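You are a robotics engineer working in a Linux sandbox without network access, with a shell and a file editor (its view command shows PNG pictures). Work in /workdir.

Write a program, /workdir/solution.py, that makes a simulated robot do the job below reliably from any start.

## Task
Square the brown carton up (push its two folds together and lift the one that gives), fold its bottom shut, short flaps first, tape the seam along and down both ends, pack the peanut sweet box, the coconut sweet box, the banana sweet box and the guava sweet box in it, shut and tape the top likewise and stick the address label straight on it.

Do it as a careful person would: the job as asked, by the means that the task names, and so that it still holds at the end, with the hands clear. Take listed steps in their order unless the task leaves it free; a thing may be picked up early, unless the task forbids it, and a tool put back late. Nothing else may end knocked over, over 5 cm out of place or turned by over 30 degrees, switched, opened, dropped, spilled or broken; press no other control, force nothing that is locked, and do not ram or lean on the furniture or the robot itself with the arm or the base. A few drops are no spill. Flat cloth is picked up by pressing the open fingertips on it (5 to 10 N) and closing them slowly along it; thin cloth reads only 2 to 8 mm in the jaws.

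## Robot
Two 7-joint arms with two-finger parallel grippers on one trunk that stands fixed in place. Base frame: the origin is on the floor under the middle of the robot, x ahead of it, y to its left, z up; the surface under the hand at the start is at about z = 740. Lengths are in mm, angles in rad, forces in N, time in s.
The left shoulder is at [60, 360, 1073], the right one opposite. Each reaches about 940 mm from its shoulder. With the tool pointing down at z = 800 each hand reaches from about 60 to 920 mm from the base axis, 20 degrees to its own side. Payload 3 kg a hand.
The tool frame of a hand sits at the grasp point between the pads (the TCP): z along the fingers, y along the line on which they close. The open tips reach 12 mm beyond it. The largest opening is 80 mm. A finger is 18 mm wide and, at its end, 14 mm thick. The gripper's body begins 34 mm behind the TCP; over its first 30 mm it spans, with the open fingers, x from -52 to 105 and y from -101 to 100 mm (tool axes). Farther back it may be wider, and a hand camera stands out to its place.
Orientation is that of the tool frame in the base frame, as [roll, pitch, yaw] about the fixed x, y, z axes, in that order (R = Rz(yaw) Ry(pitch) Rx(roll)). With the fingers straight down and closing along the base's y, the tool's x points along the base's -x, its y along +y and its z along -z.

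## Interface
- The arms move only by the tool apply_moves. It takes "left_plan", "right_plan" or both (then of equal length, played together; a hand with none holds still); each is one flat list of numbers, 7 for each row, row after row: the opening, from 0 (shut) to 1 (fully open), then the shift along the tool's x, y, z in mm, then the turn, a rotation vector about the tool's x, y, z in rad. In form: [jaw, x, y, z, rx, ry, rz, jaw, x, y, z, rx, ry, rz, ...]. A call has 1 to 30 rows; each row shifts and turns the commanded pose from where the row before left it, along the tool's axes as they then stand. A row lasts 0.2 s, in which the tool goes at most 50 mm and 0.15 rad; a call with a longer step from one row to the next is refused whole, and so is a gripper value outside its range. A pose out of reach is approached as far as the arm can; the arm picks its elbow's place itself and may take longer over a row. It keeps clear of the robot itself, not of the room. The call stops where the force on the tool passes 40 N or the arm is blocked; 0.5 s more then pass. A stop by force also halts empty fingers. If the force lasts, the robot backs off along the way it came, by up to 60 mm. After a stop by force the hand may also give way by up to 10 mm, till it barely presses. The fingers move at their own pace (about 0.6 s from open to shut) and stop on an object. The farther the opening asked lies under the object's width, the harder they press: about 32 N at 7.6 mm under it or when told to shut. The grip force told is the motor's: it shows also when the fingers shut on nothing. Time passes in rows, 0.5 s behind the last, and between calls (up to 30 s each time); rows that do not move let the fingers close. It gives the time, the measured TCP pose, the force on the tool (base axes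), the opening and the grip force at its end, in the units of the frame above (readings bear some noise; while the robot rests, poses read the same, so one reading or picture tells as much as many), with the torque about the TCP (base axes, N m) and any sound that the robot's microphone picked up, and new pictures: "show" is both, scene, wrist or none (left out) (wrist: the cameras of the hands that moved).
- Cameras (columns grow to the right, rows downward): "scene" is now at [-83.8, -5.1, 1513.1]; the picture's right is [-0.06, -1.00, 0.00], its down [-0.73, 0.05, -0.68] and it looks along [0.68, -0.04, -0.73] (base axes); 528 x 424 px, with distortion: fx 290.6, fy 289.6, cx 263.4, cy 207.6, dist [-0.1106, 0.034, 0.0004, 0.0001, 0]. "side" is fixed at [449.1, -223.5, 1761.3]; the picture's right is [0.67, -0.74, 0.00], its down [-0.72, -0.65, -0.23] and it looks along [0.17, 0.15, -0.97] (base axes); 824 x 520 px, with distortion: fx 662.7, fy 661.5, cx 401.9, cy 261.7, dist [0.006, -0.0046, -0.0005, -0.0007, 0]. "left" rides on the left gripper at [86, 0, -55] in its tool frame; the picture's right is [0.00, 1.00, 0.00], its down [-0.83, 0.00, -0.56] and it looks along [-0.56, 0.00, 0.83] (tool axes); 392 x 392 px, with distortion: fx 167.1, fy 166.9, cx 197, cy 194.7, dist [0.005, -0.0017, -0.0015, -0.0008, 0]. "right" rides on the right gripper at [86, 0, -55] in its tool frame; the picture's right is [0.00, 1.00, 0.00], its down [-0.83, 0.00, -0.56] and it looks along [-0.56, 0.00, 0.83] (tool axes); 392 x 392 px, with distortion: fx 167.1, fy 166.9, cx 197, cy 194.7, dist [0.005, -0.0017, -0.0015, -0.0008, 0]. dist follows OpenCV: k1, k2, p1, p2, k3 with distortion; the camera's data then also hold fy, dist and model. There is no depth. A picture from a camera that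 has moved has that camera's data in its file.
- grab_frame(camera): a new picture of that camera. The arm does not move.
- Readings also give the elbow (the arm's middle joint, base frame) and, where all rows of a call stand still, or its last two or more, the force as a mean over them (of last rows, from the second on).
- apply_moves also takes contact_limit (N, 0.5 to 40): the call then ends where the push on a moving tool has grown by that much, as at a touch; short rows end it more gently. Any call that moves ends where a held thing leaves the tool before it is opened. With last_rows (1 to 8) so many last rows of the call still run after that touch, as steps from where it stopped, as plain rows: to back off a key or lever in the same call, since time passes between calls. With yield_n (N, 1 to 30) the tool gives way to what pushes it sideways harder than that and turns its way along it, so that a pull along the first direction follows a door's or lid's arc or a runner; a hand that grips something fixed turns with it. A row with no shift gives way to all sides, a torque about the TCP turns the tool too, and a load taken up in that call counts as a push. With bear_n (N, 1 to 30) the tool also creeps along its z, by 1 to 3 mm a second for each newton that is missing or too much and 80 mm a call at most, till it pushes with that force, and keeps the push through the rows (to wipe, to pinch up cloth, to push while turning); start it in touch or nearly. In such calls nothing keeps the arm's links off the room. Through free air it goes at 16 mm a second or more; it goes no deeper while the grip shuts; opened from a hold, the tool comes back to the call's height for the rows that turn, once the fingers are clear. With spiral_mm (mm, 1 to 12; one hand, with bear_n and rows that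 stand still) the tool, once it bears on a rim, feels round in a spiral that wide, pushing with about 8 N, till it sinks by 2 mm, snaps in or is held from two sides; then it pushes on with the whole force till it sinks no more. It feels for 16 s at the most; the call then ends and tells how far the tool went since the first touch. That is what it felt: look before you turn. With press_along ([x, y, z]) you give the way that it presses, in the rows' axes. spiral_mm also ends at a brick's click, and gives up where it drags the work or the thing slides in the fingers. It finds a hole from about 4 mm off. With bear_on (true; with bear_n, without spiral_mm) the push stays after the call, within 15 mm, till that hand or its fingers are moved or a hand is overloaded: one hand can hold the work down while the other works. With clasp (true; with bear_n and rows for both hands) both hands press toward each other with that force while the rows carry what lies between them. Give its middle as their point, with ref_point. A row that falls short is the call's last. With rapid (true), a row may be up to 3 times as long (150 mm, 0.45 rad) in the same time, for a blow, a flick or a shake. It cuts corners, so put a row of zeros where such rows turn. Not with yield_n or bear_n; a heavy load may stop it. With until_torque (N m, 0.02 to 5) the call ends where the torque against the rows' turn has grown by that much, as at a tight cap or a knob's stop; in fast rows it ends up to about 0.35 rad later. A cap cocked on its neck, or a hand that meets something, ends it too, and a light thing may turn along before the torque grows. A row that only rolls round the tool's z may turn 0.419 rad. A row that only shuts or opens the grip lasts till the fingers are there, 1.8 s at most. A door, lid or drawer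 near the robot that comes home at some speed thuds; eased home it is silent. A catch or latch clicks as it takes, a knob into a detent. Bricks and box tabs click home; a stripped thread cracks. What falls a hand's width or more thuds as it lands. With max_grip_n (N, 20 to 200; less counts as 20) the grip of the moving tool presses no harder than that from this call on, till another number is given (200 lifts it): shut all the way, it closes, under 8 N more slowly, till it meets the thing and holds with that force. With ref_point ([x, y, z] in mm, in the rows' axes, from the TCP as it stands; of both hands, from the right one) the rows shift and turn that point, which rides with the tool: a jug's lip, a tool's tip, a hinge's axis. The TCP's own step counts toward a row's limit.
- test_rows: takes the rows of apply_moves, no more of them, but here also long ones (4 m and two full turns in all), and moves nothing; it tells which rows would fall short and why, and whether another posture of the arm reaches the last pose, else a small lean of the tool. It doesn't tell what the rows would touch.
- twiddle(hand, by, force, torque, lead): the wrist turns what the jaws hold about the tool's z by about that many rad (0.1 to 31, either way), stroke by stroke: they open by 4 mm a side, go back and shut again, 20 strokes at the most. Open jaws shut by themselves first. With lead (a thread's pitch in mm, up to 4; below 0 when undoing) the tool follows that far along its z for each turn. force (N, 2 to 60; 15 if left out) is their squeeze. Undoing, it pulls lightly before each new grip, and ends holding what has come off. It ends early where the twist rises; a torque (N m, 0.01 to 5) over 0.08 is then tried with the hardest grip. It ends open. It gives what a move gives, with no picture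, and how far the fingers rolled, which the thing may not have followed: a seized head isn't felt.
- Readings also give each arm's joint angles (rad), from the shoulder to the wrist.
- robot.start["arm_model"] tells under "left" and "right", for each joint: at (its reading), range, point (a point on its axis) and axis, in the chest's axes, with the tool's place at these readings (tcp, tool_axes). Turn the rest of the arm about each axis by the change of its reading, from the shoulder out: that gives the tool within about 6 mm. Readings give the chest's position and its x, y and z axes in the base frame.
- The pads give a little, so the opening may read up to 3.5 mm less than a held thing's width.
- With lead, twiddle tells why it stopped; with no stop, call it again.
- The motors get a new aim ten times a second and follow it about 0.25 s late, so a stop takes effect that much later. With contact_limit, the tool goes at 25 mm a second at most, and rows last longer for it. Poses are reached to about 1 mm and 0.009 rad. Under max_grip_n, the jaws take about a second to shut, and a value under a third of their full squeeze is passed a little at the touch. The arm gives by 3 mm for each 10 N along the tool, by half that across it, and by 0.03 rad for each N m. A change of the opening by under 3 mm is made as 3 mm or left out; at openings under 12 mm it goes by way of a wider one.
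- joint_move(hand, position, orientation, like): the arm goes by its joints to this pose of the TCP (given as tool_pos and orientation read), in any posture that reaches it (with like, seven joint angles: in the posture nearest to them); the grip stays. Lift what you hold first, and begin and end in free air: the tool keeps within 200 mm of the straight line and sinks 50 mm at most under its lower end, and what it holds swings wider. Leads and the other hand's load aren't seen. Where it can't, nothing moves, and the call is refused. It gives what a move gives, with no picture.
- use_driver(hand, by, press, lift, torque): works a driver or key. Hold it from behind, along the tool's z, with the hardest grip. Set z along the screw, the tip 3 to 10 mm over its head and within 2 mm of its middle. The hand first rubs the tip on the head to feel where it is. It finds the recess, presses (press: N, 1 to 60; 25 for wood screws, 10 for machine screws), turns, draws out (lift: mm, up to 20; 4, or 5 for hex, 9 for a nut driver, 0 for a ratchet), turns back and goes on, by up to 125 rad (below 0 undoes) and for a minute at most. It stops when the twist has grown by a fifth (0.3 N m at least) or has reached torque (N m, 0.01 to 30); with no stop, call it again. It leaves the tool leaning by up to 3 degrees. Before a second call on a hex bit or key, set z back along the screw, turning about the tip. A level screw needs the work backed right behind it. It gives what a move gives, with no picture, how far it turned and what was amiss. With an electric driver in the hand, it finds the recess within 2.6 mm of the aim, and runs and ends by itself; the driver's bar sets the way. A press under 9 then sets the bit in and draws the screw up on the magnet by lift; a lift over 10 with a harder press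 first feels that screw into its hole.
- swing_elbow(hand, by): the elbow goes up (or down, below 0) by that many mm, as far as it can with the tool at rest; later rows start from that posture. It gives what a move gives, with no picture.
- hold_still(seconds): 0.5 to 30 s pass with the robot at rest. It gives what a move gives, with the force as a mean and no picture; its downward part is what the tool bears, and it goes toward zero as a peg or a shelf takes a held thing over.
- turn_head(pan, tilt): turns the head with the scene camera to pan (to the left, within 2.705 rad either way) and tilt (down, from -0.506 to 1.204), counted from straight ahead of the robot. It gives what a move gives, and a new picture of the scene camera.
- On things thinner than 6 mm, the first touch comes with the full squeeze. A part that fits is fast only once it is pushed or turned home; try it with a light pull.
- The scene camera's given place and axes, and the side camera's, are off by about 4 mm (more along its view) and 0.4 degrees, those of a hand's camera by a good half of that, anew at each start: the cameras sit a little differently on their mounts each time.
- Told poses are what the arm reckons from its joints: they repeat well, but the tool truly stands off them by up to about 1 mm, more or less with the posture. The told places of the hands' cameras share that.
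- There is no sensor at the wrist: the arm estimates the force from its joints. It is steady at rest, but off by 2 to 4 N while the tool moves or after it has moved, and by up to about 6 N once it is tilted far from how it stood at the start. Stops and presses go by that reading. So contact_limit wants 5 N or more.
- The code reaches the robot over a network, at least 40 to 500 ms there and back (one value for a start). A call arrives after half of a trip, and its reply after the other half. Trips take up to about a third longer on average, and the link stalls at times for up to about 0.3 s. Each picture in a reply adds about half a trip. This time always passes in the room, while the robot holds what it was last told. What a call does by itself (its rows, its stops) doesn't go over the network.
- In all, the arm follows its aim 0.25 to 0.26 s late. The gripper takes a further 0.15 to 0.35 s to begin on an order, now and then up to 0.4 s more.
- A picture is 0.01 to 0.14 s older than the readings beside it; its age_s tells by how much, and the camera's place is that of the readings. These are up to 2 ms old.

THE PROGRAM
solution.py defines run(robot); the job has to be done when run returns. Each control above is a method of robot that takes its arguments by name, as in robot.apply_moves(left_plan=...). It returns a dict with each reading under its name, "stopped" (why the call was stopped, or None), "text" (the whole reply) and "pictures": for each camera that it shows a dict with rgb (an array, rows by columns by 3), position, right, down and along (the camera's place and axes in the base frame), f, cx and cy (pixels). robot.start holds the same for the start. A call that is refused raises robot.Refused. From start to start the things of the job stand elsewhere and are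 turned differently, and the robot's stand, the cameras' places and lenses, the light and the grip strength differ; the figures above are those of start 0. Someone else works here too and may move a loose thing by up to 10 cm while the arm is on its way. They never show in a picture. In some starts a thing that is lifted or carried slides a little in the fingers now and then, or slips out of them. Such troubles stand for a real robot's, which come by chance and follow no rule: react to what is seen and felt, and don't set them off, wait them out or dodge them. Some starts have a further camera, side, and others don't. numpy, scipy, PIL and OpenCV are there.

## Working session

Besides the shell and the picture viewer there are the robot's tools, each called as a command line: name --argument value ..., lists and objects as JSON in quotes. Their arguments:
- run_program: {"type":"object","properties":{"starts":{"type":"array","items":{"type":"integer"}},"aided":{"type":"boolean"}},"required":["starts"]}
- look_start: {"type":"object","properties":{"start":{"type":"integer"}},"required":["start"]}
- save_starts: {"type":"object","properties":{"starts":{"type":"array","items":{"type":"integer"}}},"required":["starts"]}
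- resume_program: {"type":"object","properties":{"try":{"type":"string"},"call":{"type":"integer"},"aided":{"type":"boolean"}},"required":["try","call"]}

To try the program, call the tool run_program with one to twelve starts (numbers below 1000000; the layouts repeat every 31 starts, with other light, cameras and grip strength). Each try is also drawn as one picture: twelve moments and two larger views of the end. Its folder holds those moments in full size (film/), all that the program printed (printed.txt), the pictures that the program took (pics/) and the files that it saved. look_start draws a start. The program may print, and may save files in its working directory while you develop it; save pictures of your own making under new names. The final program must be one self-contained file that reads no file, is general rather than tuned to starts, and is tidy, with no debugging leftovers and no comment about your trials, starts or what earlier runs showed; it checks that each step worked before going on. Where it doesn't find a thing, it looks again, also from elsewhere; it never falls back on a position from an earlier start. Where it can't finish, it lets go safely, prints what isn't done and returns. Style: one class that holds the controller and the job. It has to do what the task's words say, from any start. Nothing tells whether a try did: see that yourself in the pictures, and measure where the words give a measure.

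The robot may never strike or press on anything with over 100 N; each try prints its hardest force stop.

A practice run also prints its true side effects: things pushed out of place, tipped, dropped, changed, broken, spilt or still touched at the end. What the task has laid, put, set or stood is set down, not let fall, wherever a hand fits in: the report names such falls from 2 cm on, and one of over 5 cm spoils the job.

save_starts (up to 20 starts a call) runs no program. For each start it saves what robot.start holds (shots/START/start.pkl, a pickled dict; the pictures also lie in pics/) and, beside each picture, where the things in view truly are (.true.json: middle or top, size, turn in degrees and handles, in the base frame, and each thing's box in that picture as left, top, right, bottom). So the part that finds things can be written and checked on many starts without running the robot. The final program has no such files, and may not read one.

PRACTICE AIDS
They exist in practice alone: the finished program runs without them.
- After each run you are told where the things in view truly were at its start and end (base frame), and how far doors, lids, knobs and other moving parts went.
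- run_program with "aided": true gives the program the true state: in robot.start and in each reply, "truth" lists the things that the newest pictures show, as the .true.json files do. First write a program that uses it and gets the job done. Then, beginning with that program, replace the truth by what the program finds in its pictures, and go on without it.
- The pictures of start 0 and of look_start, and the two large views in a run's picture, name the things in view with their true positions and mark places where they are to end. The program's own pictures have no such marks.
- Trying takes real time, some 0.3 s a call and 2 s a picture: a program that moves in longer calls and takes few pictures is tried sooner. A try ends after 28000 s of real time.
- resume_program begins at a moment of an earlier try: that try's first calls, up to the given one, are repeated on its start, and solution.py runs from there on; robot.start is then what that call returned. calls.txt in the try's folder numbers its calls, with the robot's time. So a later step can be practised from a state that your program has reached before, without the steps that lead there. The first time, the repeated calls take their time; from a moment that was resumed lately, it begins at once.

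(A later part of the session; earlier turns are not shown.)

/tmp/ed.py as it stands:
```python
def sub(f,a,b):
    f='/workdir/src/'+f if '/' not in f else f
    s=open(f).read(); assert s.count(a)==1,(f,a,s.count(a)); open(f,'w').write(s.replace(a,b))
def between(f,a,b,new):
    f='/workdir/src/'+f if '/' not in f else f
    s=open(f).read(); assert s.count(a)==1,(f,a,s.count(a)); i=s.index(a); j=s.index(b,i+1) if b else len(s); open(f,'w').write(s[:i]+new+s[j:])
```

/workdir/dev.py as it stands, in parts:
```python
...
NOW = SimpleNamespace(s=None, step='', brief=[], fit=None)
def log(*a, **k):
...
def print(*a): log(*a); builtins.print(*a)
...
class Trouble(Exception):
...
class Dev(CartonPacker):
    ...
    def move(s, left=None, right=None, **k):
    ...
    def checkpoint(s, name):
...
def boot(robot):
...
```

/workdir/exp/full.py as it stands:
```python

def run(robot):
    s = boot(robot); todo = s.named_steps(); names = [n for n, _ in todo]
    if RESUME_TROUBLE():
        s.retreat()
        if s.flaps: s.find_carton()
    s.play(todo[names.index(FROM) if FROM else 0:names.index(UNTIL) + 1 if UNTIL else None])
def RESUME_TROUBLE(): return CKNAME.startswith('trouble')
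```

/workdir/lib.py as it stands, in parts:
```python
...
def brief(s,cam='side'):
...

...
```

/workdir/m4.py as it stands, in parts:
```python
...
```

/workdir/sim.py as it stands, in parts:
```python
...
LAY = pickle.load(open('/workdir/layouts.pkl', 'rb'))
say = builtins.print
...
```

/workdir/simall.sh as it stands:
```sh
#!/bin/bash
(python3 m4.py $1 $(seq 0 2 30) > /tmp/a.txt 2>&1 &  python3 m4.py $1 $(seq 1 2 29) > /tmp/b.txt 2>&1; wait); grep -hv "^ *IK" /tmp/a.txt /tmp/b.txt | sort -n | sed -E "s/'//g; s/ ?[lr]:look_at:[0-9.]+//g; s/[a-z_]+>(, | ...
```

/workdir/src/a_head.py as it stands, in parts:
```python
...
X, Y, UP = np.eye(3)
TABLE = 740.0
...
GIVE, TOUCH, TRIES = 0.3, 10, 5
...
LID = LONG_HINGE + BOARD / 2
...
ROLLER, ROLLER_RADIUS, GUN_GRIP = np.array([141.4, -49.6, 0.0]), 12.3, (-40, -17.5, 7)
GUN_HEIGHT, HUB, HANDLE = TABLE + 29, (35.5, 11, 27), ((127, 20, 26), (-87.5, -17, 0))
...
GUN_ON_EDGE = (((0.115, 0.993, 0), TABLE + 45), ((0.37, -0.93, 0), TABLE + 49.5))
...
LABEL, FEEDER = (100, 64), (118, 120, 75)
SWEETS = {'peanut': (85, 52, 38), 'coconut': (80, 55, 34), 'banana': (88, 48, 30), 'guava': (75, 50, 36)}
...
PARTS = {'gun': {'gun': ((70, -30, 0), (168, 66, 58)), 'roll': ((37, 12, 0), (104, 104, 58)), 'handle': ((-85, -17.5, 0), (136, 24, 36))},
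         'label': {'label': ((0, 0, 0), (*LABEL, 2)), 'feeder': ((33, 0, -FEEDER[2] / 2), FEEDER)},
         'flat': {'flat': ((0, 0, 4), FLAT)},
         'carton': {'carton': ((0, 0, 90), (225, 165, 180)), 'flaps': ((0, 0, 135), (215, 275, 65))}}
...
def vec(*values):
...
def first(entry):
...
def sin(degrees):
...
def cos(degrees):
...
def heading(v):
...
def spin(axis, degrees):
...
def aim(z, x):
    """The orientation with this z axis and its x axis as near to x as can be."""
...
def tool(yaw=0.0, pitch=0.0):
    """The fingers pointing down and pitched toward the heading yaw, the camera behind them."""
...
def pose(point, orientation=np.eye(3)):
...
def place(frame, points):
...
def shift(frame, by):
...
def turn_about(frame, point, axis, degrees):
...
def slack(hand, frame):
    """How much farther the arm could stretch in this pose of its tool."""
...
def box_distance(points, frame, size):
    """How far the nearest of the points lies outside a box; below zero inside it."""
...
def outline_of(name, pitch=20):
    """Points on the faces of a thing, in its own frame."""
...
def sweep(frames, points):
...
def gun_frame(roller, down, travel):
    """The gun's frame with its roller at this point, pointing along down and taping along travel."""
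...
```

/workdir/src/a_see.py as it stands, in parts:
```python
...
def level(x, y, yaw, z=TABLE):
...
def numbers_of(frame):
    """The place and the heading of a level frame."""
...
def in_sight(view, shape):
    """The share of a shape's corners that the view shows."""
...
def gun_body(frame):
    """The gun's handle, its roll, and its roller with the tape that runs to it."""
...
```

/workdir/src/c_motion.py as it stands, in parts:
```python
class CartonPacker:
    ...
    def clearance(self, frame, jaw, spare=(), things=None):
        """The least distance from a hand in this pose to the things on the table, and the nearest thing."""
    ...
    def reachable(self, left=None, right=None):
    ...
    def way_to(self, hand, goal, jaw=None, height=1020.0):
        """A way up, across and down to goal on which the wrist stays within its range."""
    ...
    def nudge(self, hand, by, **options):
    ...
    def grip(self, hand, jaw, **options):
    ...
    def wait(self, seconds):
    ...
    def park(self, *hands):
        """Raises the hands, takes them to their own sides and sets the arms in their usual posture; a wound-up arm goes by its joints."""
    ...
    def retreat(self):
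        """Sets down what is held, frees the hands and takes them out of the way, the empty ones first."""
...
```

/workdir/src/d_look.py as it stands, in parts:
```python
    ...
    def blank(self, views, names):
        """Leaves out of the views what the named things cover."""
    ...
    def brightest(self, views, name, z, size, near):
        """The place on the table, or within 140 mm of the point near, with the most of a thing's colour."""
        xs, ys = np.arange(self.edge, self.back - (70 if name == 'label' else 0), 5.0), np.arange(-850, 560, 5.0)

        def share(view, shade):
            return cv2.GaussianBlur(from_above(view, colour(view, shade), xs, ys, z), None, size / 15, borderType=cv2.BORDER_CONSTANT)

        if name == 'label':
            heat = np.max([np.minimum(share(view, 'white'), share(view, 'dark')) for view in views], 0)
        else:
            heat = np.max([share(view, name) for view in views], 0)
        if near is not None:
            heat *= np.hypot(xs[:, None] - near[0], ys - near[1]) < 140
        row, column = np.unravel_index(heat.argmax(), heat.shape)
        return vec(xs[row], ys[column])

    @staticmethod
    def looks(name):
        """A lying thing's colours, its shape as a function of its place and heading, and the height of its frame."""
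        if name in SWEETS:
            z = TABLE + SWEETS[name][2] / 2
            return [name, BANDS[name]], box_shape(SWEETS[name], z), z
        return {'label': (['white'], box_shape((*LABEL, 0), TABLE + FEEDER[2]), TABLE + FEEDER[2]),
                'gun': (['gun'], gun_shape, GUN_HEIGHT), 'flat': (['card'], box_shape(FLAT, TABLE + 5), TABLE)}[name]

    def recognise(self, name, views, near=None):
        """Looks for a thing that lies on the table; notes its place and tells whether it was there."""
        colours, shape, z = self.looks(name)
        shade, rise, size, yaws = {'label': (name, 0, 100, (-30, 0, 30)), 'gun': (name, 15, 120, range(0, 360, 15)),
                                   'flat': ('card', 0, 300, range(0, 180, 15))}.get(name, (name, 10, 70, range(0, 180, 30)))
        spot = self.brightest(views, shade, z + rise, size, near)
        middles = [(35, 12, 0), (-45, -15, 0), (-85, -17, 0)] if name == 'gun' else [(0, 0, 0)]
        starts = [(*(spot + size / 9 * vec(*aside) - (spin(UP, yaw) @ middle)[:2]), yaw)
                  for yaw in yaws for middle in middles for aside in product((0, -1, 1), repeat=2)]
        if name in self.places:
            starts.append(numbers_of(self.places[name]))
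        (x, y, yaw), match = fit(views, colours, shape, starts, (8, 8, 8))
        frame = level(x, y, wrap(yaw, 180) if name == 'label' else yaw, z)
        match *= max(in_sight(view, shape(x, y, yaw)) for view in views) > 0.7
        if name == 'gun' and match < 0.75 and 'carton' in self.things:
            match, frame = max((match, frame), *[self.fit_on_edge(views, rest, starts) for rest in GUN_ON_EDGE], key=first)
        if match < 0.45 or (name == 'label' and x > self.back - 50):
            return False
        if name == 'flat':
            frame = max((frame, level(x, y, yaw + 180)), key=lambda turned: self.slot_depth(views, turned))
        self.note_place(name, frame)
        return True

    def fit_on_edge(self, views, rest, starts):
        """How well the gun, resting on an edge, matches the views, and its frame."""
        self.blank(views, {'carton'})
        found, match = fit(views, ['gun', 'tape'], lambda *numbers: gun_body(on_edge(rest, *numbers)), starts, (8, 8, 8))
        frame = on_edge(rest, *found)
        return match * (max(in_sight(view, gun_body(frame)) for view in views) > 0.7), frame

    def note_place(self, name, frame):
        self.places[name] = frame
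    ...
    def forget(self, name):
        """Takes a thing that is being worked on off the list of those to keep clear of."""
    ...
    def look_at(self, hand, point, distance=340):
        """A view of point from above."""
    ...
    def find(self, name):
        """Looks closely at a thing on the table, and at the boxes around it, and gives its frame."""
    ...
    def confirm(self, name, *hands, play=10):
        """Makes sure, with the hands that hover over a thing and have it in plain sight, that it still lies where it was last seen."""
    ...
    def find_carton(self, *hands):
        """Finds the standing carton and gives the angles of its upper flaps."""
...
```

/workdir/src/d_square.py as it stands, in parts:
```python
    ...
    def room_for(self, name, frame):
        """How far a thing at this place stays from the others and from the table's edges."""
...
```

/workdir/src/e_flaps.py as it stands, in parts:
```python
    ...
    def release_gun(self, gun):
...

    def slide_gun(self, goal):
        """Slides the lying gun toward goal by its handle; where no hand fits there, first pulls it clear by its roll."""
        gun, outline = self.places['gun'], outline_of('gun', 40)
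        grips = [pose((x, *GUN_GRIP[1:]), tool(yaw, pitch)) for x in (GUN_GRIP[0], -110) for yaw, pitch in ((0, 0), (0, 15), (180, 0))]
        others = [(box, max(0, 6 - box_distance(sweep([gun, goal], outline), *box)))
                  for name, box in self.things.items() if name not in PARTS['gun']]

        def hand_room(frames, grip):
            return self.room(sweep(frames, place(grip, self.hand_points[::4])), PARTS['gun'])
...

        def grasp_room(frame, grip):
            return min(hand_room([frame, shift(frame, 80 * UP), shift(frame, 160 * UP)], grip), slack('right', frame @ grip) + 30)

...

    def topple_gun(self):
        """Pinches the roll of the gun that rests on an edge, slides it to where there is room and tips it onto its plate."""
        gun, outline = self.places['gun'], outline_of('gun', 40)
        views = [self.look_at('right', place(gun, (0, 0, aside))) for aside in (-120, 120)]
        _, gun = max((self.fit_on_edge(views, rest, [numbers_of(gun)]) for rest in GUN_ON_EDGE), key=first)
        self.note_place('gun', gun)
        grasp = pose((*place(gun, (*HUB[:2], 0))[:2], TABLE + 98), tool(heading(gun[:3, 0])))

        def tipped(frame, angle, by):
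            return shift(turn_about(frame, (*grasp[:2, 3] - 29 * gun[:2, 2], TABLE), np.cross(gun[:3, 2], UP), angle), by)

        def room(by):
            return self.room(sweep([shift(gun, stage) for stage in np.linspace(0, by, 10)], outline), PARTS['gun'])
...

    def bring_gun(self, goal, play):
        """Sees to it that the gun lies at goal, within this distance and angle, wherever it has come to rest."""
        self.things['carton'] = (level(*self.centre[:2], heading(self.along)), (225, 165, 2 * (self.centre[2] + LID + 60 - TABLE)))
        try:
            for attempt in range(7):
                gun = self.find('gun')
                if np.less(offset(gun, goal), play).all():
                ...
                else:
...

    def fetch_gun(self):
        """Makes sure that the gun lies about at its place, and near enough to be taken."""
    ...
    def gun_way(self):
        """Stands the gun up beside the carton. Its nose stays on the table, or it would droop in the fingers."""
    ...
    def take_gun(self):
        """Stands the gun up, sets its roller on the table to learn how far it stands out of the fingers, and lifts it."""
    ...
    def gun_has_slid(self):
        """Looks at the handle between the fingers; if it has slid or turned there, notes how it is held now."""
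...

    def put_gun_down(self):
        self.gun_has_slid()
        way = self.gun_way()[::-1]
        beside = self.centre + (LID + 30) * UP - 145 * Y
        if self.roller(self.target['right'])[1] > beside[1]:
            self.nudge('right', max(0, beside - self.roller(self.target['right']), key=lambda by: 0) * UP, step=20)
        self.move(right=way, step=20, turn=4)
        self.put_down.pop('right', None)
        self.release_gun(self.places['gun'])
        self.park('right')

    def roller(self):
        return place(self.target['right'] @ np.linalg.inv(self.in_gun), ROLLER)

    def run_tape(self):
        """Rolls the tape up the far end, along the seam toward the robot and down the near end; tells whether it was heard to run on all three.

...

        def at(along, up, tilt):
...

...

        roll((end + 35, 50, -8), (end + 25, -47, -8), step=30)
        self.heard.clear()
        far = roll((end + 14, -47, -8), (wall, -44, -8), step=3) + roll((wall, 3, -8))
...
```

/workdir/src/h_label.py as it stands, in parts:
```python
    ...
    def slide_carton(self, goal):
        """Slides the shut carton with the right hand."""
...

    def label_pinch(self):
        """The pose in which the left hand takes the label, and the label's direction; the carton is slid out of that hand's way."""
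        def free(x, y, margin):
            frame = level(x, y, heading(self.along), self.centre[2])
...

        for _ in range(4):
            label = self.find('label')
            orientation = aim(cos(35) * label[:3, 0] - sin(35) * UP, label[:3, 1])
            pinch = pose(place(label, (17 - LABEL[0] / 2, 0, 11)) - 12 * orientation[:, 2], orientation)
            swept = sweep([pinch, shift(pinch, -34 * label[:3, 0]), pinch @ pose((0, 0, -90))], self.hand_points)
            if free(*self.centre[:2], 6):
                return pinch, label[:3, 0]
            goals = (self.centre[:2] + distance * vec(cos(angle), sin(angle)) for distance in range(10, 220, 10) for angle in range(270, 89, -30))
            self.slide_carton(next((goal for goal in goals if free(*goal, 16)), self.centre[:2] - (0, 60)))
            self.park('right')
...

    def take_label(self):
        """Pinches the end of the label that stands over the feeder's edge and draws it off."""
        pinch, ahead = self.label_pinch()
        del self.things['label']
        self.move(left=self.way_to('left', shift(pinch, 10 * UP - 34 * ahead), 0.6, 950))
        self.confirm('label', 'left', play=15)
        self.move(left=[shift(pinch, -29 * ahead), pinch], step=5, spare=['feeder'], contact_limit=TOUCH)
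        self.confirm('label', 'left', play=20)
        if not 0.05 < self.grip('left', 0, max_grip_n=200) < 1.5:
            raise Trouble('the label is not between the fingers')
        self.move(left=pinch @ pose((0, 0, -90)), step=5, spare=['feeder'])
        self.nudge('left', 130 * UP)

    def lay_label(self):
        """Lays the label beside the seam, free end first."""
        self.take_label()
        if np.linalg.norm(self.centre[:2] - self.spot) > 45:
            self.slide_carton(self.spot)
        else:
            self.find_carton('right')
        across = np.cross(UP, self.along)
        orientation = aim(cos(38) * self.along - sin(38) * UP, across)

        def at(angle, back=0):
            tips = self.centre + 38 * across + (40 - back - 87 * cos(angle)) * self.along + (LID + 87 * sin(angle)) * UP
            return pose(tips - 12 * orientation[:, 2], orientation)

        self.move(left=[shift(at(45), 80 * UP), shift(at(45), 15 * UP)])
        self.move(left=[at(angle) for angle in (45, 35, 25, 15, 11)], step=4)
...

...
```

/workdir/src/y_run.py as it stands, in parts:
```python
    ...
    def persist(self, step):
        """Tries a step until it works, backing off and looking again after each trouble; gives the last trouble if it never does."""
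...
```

```bash
cd /workdir; python3 - <<'E'
exec(open('/tmp/ed.py').read())
between('e_flaps.py',"    def put_gun_down(self):","    def run_tape(self):",'''    def put_gun_down(self):
        """Lifts the gun over the carton if need be, brings it down beside it and lays it back."""
        self.gun_has_slid()
        way = self.gun_way()[::-1]
        now, stand = (place(frame @ np.linalg.inv(self.in_gun), ROLLER) for frame in (self.target['right'], way[0]))
        beside = vec(stand[0], self.centre[1] - 145, self.centre[2] + LID + 30)
        if now[1] > beside[1]:
            self.nudge('right', max(0, beside[2] - now[2]) * UP, step=20)
            self.move(right=shift(way[0], beside - stand))
        self.move(right=shift(way[0], 25 * UP))
        self.move(right=way, step=20, turn=4)
        self.put_down.pop('right', None)
        self.release_gun(self.places['gun'])
        self.park('right')

''')
sub('e_flaps.py',"        roll((end + 35, 50, -8), (end + 25, -47, -8), step=30)\n","        self.move(right=[shift(at(end + 35, -47, -8), -140 * across), at(end + 35, -47, -8), at(end + 25, -47, -8)], step=25)\n")
# slide + topple
between('e_flaps.py',"    def slide_gun(self, goal):","        def grasp_room(frame, grip):",'''    def gun_room(self, frames, ends):
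        """How far the gun stays from the other things on its way; it may come as near to each as it lies in the frames ends."""
        passing, resting = (sweep(some, outline_of('gun', 40)) for some in (frames, ends))
        return min(box_distance(passing, *box) + max(0, 6 - box_distance(resting, *box))
                   for name, box in self.things.items() if name not in PARTS['gun'])

    def slide_gun(self, goal):
        """Slides the lying gun toward goal by its handle; where no hand fits there, first pulls it clear by its roll."""
        gun = self.places['gun']
        grips = [pose((x, *GUN_GRIP[1:]), tool(yaw, pitch)) for x in (GUN_GRIP[0], -110) for yaw, pitch in ((0, 0), (0, 15), (180, 0))]

        def hand_room(frames, grip):
            return self.room(sweep(frames, place(grip, self.hand_points[::4])), PARTS['gun'])

        def room(frames, grip):
            return min(hand_room(frames, grip), self.gun_room(frames, [gun, goal]))

''')
between('e_flaps.py',"    def topple_gun(self):","    def bring_gun(self",'''    @staticmethod
    def edge_grasps(gun):
        """The poses in which a hand can pinch the gun that rests on an edge: by its roll, or by its roller if that is uppermost."""
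        roll, yaw = place(gun, (*HUB[:2], 0)), heading(gun[:3, 0])
        over_roll = [pose((*roll[:2], TABLE + 98), tool(yaw + turn)) for turn in (0, 180)]
        if gun[2, 1] > 0:
            return [turn_about(frame, roll, gun[:3, 2], pitch) for pitch in (0, 20, -20, 40, -40) for frame in over_roll]
        return over_roll[:1] + [pose(place(gun, ROLLER), tool(yaw + turn, pitch)) for pitch in (0, 20) for turn in (0, 180)]

    def topple_gun(self):
        """Pinches the gun that rests on an edge, slides it to where there is room and tips it onto its plate."""
        views = [self.look_at('right', place(self.places['gun'], (0, 0, aside))) for aside in (-120, 120)]
        _, gun = max((self.fit_on_edge(views, rest, [numbers_of(self.places['gun'])]) for rest in GUN_ON_EDGE), key=first)
        self.note_place('gun', gun)
        pivot = vec(*place(gun, (*HUB[:2], -29))[:2], TABLE)

        def tipped(frame, angle, by):
            return shift(turn_about(frame, pivot, np.cross(gun[:3, 2], UP), angle), by)

        def free(*frames):
            return all(min(self.clearance(frame, 1, PARTS['gun'])[0], slack('right', frame)) > 8 for frame in frames)

        grasps = [grasp for grasp in self.edge_grasps(gun) if free(grasp, grasp @ pose((0, 0, -70)))]
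        for distance, direction, grasp in product(range(0, 400, 20), range(0, 360, 20), grasps):
            by = distance * spin(UP, direction) @ X
            way = [tipped(grasp, angle, by) for angle in (0, 15, 30, 45)]
            away, lying = way[-1] @ pose((0, 0, -80)), tipped(gun, 90, by)
            approach = [*self.way_to('right', grasp @ pose((0, 0, -70)), 1.0), grasp]
            if (self.room_for('gun', lying) > 30 and self.gun_room([shift(gun, stage) for stage in np.linspace(0, by, 12)], [gun]) > 3
                    and free(shift(grasp, by / 2), *way, away) and self.reachable(right=[*approach, *way, away])):
                break
        else:
            raise Trouble('there is no room to lay the tape gun down')
        self.move(right=approach[:-1])
        self.move(right=grasp, step=8, spare=PARTS['gun'], contact_limit=TOUCH)
        self.forget('gun')
        if not 44 < self.grip('right', 0, max_grip_n=30) < 66:
            raise Trouble('the tape gun is not between the fingers')
        self.move(right=way, step=10, turn=3)
        self.grip('right', 1)
        self.move(right=away, step=6)
        self.note_place('gun', lying)

''')
# recognition of a dropped gun
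sub('d_look.py',"self.back - (70 if name == 'label' else 0), 5.0)","self.back + {'label': -70, 'gun': 120}.get(name, 0), 5.0)")
sub('d_look.py',"        spot = self.brightest(views, shade, z + rise, size, near)\n","""        astray = name == 'gun' and 'carton' in self.things
        if astray:
            self.blank(views, {'carton', *SWEETS})
        spot = self.brightest(views, shade, z + rise, size, near)
""")
sub('d_look.py',"if name == 'gun' and match < 0.75 and 'carton' in self.things:","if astray and match < 0.75:")
sub('d_look.py',"        self.blank(views, {'carton'})\n        found, match","        found, match")
sub('d_look.py',"return match * (max(in_sight(view, gun_body(frame)) for view in views) > 0.7), frame","return match * min(1, 0.2 + max(in_sight(view, gun_body(frame)) for view in views)), frame")
sub('e_flaps.py',"        _, gun = max((self.fit_on_edge","        self.blank(views, {'carton', *SWEETS})\n        _, gun = max((self.fit_on_edge")
E
cat > /tmp/t.py <<'E'
import os,sys; os.chdir('/workdir'); sys.path.insert(0,'.')
exec(open('sim.py').read())
for n in range(31):
    label=level(*LAY[n]['label'],815); o=aim(cos(35) * label[:3, 0] - sin(35) * UP, label[:3, 1])
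    r=[slack('left',pose(place(label,(-33,0,11))-12*(o@spin(Y,k))[:,2],o@spin(Y,k))) for k in(0,15,30,-15)]
    if r[0]<60: say(n,LAY[n]['label'],vec(*r))
E
python3 /tmp/t.py
```

```text
8 (np.float64(831.61513496226), np.float64(-18.19756081437326), 18.0) [ 56.439  16.69  -35.739  78.513]
16 (np.float64(824.8627294356554), np.float64(-103.4925615719344), 28.0) [ -17.089  -68.57  -128.035   20.787]
27 (np.float64(869.0), np.float64(-38.0), 0.0) [ 43.115  22.612 -14.465  47.189]
```

```bash
cd /workdir; python3 - <<'E'
exec(open('/tmp/ed.py').read())
between('h_label.py',"    def label_pinch(self):","        def free(x, y, margin):",'''    @staticmethod
    def label_hold(tips, ahead, pitch, swing):
        """The pose of a hand that holds the label's end at tips, pitched down toward ahead and swung in the plane of its pads."""
        orientation = aim(cos(pitch) * ahead - sin(pitch) * UP, np.cross(UP, ahead)) @ spin(Y, swing)
        return pose(tips - 12 * orientation[:, 2], orientation)

    def label_way(self):
        """The poses before, at and after the pinch of the label, and the hand's swing; the carton is slid out of their way."""
''')
between('h_label.py',"            label = self.find('label')\n","            goals = (",'''            label = self.find('label')
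            hold = partial(self.label_hold, place(label, (17 - LABEL[0] / 2, 0, 11)), label[:3, 0], 35)
            swing = max((0, -10, -20, -30), key=lambda swing: min(slack('left', hold(swing)), 20))
            way = [shift(hold(swing), by) for by in (-30 * label[:3, 0], 0, -90 * hold(0)[:3, 2])]
            swept = sweep(way, self.hand_points)
            if free(*self.centre[:2], 6):
                return way, swing
''')
between('h_label.py',"    def take_label(self):","        self.move(left=[shift(at(45), 80 * UP)",'''    def take_label(self):
        """Pinches the end of the label that stands over the feeder's edge and draws it off; gives the hand's swing."""
        (before, pinch, after), swing = self.label_way()
        del self.things['label']
        self.move(left=self.way_to('left', shift(before, 10 * UP), 0.6, 950))
        self.confirm('label', 'left', play=15)
        self.move(left=[before, pinch], step=5, spare=['feeder'], contact_limit=TOUCH)
        self.confirm('label', 'left', play=20)
        if not 0.05 < self.grip('left', 0, max_grip_n=200) < 1.5:
            raise Trouble('the label is not between the fingers')
        self.move(left=after, step=5, spare=['feeder'])
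        self.nudge('left', 130 * UP)
        return swing

    def lay_label(self):
        """Lays the label beside the seam, free end first."""
        swing = self.take_label()
        if np.linalg.norm(self.centre[:2] - self.spot) > 45:
            self.slide_carton(self.spot)
        else:
            self.find_carton('right')

        def at(angle, back=0):
            tips = self.centre + 38 * np.cross(UP, self.along) + (44 - back - 87 * cos(angle)) * self.along + (LID + 87 * sin(angle)) * UP
            return self.label_hold(tips, self.along, 38, swing)

''')
E
sed -n 1,75p src/h_label.py; grep -n "label_pinch" *.py exp/*.py src/*; ./simall.sh 22 | grep -E "FAIL|Error"; cat exp/edge.py
```

```text
    # ---------------------------------------------------------------- the label

    def slide_carton(self, goal):
        """Slides the shut carton with the right hand."""
        self.park('left')
        self.drag_carton('carton', [level(*at, heading(self.along), self.centre[2]) for at in np.linspace(self.centre[:2], goal, 6)], LID)
        self.centre = vec(*goal, self.centre[2])
        self.find_carton('right')

    @staticmethod
    def label_hold(tips, ahead, pitch, swing):
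        """The pose of a hand that holds the label's end at tips, pitched down toward ahead and swung in the plane of its pads."""
        orientation = aim(cos(pitch) * ahead - sin(pitch) * UP, np.cross(UP, ahead)) @ spin(Y, swing)
        return pose(tips - 12 * orientation[:, 2], orientation)

    def label_way(self):
        """The poses before, at and after the pinch of the label, and the hand's swing; the carton is slid out of their way."""
        def free(x, y, margin):
            frame = level(x, y, heading(self.along), self.centre[2])
            return min(box_distance(swept, frame, SHUT), self.room(place(frame, lattice(*corners(SHUT)[[0, -1]]))), x - self.edge - 45) > margin

        for _ in range(4):
            label = self.find('label')
            hold = partial(self.label_hold, place(label, (17 - LABEL[0] / 2, 0, 11)), label[:3, 0], 35)
            swing = max((0, -10, -20, -30), key=lambda swing: min(slack('left', hold(swing)), 20))
            way = [shift(hold(swing), by) for by in (-30 * label[:3, 0], 0, -90 * hold(0)[:3, 2])]
            swept = sweep(way, self.hand_points)
            if free(*self.centre[:2], 6):
                return way, swing
            goals = (self.centre[:2] + distance * vec(cos(angle), sin(angle)) for distance in range(10, 220, 10) for angle in range(270, 89, -30))
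            self.slide_carton(next((goal for goal in goals if free(*goal, 16)), self.centre[:2] - (0, 60)))
            self.park('right')
        raise Trouble('there is no room to take the label')

    def take_label(self):
        """Pinches the end of the label that stands over the feeder's edge and draws it off; gives the hand's swing."""
        (before, pinch, after), swing = self.label_way()
        del self.things['label']
        self.move(left=self.way_to('left', shift(before, 10 * UP), 0.6, 950))
        self.confirm('label', 'left', play=15)
        self.move(left=[before, pinch], step=5, spare=['feeder'], contact_limit=TOUCH)
        self.confirm('label', 'left', play=20)
        if not 0.05 < self.grip('left', 0, max_grip_n=200) < 1.5:
            raise Trouble('the label is not between the fingers')
        self.move(left=after, step=5, spare=['feeder'])
        self.nudge('left', 130 * UP)
        return swing

    def lay_label(self):
        """Lays the label beside the seam, free end first."""
        swing = self.take_label()
        if np.linalg.norm(self.centre[:2] - self.spot) > 45:
            self.slide_carton(self.spot)
        else:
            self.find_carton('right')

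        def at(angle, back=0):
            tips = self.centre + 38 * np.cross(UP, self.along) + (44 - back - 87 * cos(angle)) * self.along + (LID + 87 * sin(angle)) * UP
            return self.label_hold(tips, self.along, 38, swing)

        self.move(left=[shift(at(45), 80 * UP), shift(at(45), 15 * UP)])
        self.move(left=[at(angle) for angle in (45, 35, 25, 15, 11)], step=4)
        self.grip('left', 0.12)
        self.move(left=shift(at(11, 30), 8 * UP), step=3)
        self.nudge('left', 100 * UP)
        self.find_stuck_label()

    def find_stuck_label(self):
        """The frame of the label on the carton."""
        top = self.centre + LID * UP
        starts = [(*top[:2] + (x, y), heading(self.along)) for x in (-30, 0, 30) for y in (0, 38)]
        (x, y, yaw), match = fit([self.look_at('left', top, 260)], ['white'], box_shape((*LABEL, 0), top[2]), starts, (6, 6, 4))
        if match < 0.3:
            raise Trouble('the label is not seen on the carton')
        return level(x, y, yaw, top[2])
solution.py:1593:    def label_pinch(self):
solution.py:1613:        pinch, ahead = self.label_pinch()

def run(robot):
    s = boot(robot); s.retreat(); s.find_carton()
    for t, xy, yaw in ((55, (650, -440), 10), (-40, (560, -470), 10)):
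        NOW.step = 'edge'; s.fetch_gun(); s.take_gun(); s.put_down.clear()
        R = spin(UP, yaw)
        def at(t, z): return gun_frame(vec(*xy, TABLE + z), R @ vec(sin(t), 0, -cos(t)), R @ vec(-cos(t), 0, -sin(t))) @ s.in_gun
        s.move(right=[at(t, 60), at(t, 15)], step=20)
        s.grip('right', 0.6); s.wait(2); s.retreat(); s.checkpoint('edge%d' % t)
        log('RECOVER', s.robot.n)
        print(t, s.persist(partial(s.return_gun, (20, 10))), *NOW.brief[-4:])
```

```bash
cd /workdir; cat > exp/drop.py <<'E'

def run(robot):
    s = boot(robot); across = np.cross(UP, s.along); end = 108.5
    def at(along, up, tilt, side=0):
        roller = s.centre + along * s.along + (LID + up) * UP + side * across
        return gun_frame(roller, -sin(tilt) * s.along - cos(tilt) * UP, sin(tilt) * UP - cos(tilt) * s.along) @ s.in_gun
    drops = {'a': lambda: [at(end + 35, -47, -8, -140)], 'b': lambda: [at(end + 35, -47, -8, -140), at(end + 35, -47, -8, -30)],
             'c': lambda: [at(0, 40, 0, -200), at(-60, 50, -18, -40)], 'd': lambda: [at(0, 40, 0, -200), at(-10, 35, -5, -120)],
             'e': lambda: [at(0, -60, 0, -200)], 'f': lambda: [at(end + 35, -47, -8, -140), at(end + 35, -47, -8, -80)]}
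    for k in DROPS:
        NOW.step = 'drop ' + k; NOW.brief.clear(); s.fetch_gun(); s.take_gun(); s.put_down.clear()
        s.move(right=drops[k](), step=25)
        s.move(right=[(None, 0.6)] * 2); s.wait(2); s.retreat(); s.checkpoint('drop' + k)
        log('RECOVER', k, s.robot.n); s.find_carton()
        r = s.persist(partial(s.return_gun, (20, 10)))
        print(k, str(r)[:50], *NOW.brief[-3:])
        if r: return
DROPS = os.environ_drops
E
sed -i 's/^DROPS = .*/DROPS = "eadfbc"/' exp/drop.py; ./mk exp/full.py 111_start202 lay_label
```

```text
try 111_start202 call 743 ['743 1097.0 s apply_moves\n']
```

```bash
cd /workdir; ls; wc -l src/*.py solution.py; cat mk
```

```text
__pycache__
aid.py
data.py
dev.py
dry.py
exp
kin.py
last.sh
lay.py
layouts.pkl
laytab.py
lib.py
m4.py
m5.py
mk
mk.sh
mock.py
mont.py
off.py
pic.py
pics
rep.sh
runs
shots
sim.py
simall.sh
solution.py
src
src_old
start0
t1.py
v
vis.py
   231 src/a_head.py
   154 src/a_see.py
   195 src/c_motion.py
   265 src/d_look.py
   254 src/d_square.py
   328 src/e_flaps.py
    46 src/f_late.py
   127 src/g_pack.py
    90 src/h_label.py
    39 src/y_run.py
     4 src/z_tail.py
  1880 solution.py
  3613 total
#!/usr/bin/env python3
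"""mk exp.py [runprefix checkpoint]  -> solution.py (dev build);  mk final -> tidy build"""
import sys, glob, pickle, base64, py_compile
src = ''.join(open(f).read() for f in sorted(glob.glob('src/*.py')))
if sys.argv[1] != 'final':
    src += open('dev.py').read() + open('aid.py').read() + open(sys.argv[1]).read()
    import os; src += '\nFROM, UNTIL = %r, %r\n' % (os.environ.get('FROM') or (sys.argv[3] if len(sys.argv) > 3 else None), os.environ.get('UNTIL'))
    src += 'CKNAME = %r\n' % (sys.argv[3] if len(sys.argv) > 3 else '')
    if len(sys.argv) > 2:
        d = glob.glob('runs/%s*' % sys.argv[2])[0]; ck = pickle.load(open(d + '/ck.pkl', 'rb'))
        n, st = ck[sys.argv[3]]
        if len(sys.argv) > 4: n = int(sys.argv[4])
        print('try', d[5:], 'call', n, [l for l in open(d + '/calls.txt') if l.split() and l.split()[0] == str(n)])
        src += '\nCK = %r\n' % base64.b64encode(pickle.dumps((n, st)))
open('solution.py', 'w').write(src); py_compile.compile('solution.py', doraise=True)
```

resume_program --try "111_start202" --call 743

```text
start 202: the simulator could not run this start; take another
```

resume_program --try "111_start202" --call 743

```text
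start 202: the program ran to its end; ended at 1258 s after 153 calls; force stops 13, the hardest at 117 N; side effects: none; picture: runs/113_start202/film.png
truly, at the start (base frame, mm): brown carton middle [580.0, -289.0, 742.0], turned -57.0 degrees; peanut sweet box middle [530.0, -75.0, 759.0], turned 4.0 degrees; brown carton inside top [542.0, -313.0, 818.0], turned -57.0 degrees; coconut sweet box middle [583.0, 214.0, 757.0], turned 8.0 degrees; banana sweet box middle [673.0, -6.0, 755.0], turned -75.0 degrees; guava sweet box middle [744.0, 109.0, 758.0], turned 111.0 degrees; address label middle [825.0, -103.0, 815.0], turned -62.0 degrees; brown carton left bottom flap middle [492.0, -309.0, 748.0], turned to 0.0 degrees (shut 90.0, open 0.0); brown carton front bottom flap middle [505.0, -336.0, 742.0], turned to 0.0 degrees (shut 90.0, open 0.0); brown carton back bottom flap middle [585.0, -463.0, 751.0], turned to 0.0 degrees (shut 90.0, open 0.0); brown carton left wall middle [564.0, -263.0, 748.0], turned to 2.0 degrees (shut 90.0, open 0.0); brown carton back wall middle [660.0, -415.0, 751.0], turned to 178.0 degrees (shut 90.0, open 0.0); brown carton left top flap middle [635.0, -218.0, 748.0], turned to 0.0 degrees (shut 90.0, open 0.0); brown carton front top flap middle [655.0, -241.0, 742.0], turned to 0.0 degrees (shut 90.0, open 0.0); brown carton back top flap middle [735.0, -367.0, 751.0], turned to 0.0 degrees (shut 90.0, open 0.0); label feeder middle [854.0, -88.0, 777.0], turned -62.0 degrees
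truly, at the end (base frame, mm): brown carton middle [604.0, -133.0, 866.0], turned 178.0 degrees; peanut sweet box middle [549.0, 77.0, 782.0], turned 104.0 degrees; brown carton inside top [602.0, -210.0, 911.0], turned 178.0 degrees; coconut sweet box middle [571.0, 233.0, 757.0], turned 9.0 degrees; banana sweet box middle [663.0, 24.0, 755.0], turned -90.0 degrees; guava sweet box middle [744.0, 109.0, 758.0], turned 111.0 degrees; address label middle [825.0, -103.0, 815.0], turned -62.0 degrees; brown carton back wall middle [599.0, -287.0, 866.0], turned to 90.2 degrees (shut 90.0, open 0.0); brown carton back bottom flap middle [601.0, -249.0, 917.0], turned to 90.2 degrees (shut 90.0, open 0.0); brown carton right bottom flap middle [533.0, -208.0, 913.0], turned to 90.0 degrees (shut 90.0, open 0.0); brown carton right wall middle [495.0, -207.0, 866.0], turned to 89.8 degrees (shut 90.0, open 0.0); red tape gun middle [685.0, -583.0, 789.0], turned -92.0 degrees; brown carton back top flap middle [600.0, -284.0, 778.0], turned to 4.4 degrees (shut 90.0, open 0.0); brown carton front bottom flap middle [603.0, -171.0, 917.0], turned to 90.3 degrees (shut 90.0, open 0.0); brown carton left bottom flap middle [670.0, -212.0, 913.0], turned to 90.0 degrees (shut 90.0, open 0.0); brown carton right top flap middle [495.0, -207.0, 781.0], turned to 0.0 degrees (shut 90.0, open 0.0)
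truly, parts that move: brown carton left bottom flap turns from 90 (shut) to 0 (open) degrees: 0 at the start, 0 to 103.3 on the way, 90 at the end; brown carton front bottom flap turns from 90 (shut) to 0 (open) degrees: 0 at the start, -75.6 to 90.4 on the way, 90.3 at the end; brown carton back bottom flap turns from 90 (shut) to 0 (open) degrees: 0 at the start, -77.1 to 90.3 on the way, 90.2 at the end; brown carton left wall turns from 90 (shut) to 0 (open) degrees: 2 at the start, 2 to 135 on the way, 89.8 at the end; brown carton back wall turns from 90 (shut) to 0 (open) degrees: 178 at the start, 45 to 178 on the way, 90.2 at the end; brown carton left top flap turns from 90 (shut) to 0 (open) degrees: 0 at the start, 0 to 0 on the way, -0 at the end; brown carton front top flap turns from 90 (shut) to 0 (open) degrees: 0 at the start, -4.1 to 3.5 on the way, 0.2 at the end; brown carton back top flap turns from 90 (shut) to 0 (open) degrees: 0 at the start, -1 to 6.7 on the way, 4.4 at the end
[lay_label #752 drag:911 stopped in row 13 (right hand): the force on the tool passed its limit at 7] [lay_label #783 drag:911 stopped in row 14 (right hand): the force on the tool passed its limit at 8] [lay_label #814 drag:911 stopped in row 14 (right hand): the force on the tool passed its limit at 8] [lay_label #846 drag:911 stopped in row 14 (right hand): the force on the tool passed its limit at 8] [lay_label #877 drag:911 stopped in row 14 (right hand): the force on the tool passed its limit at 8] FAILED lay_label
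```

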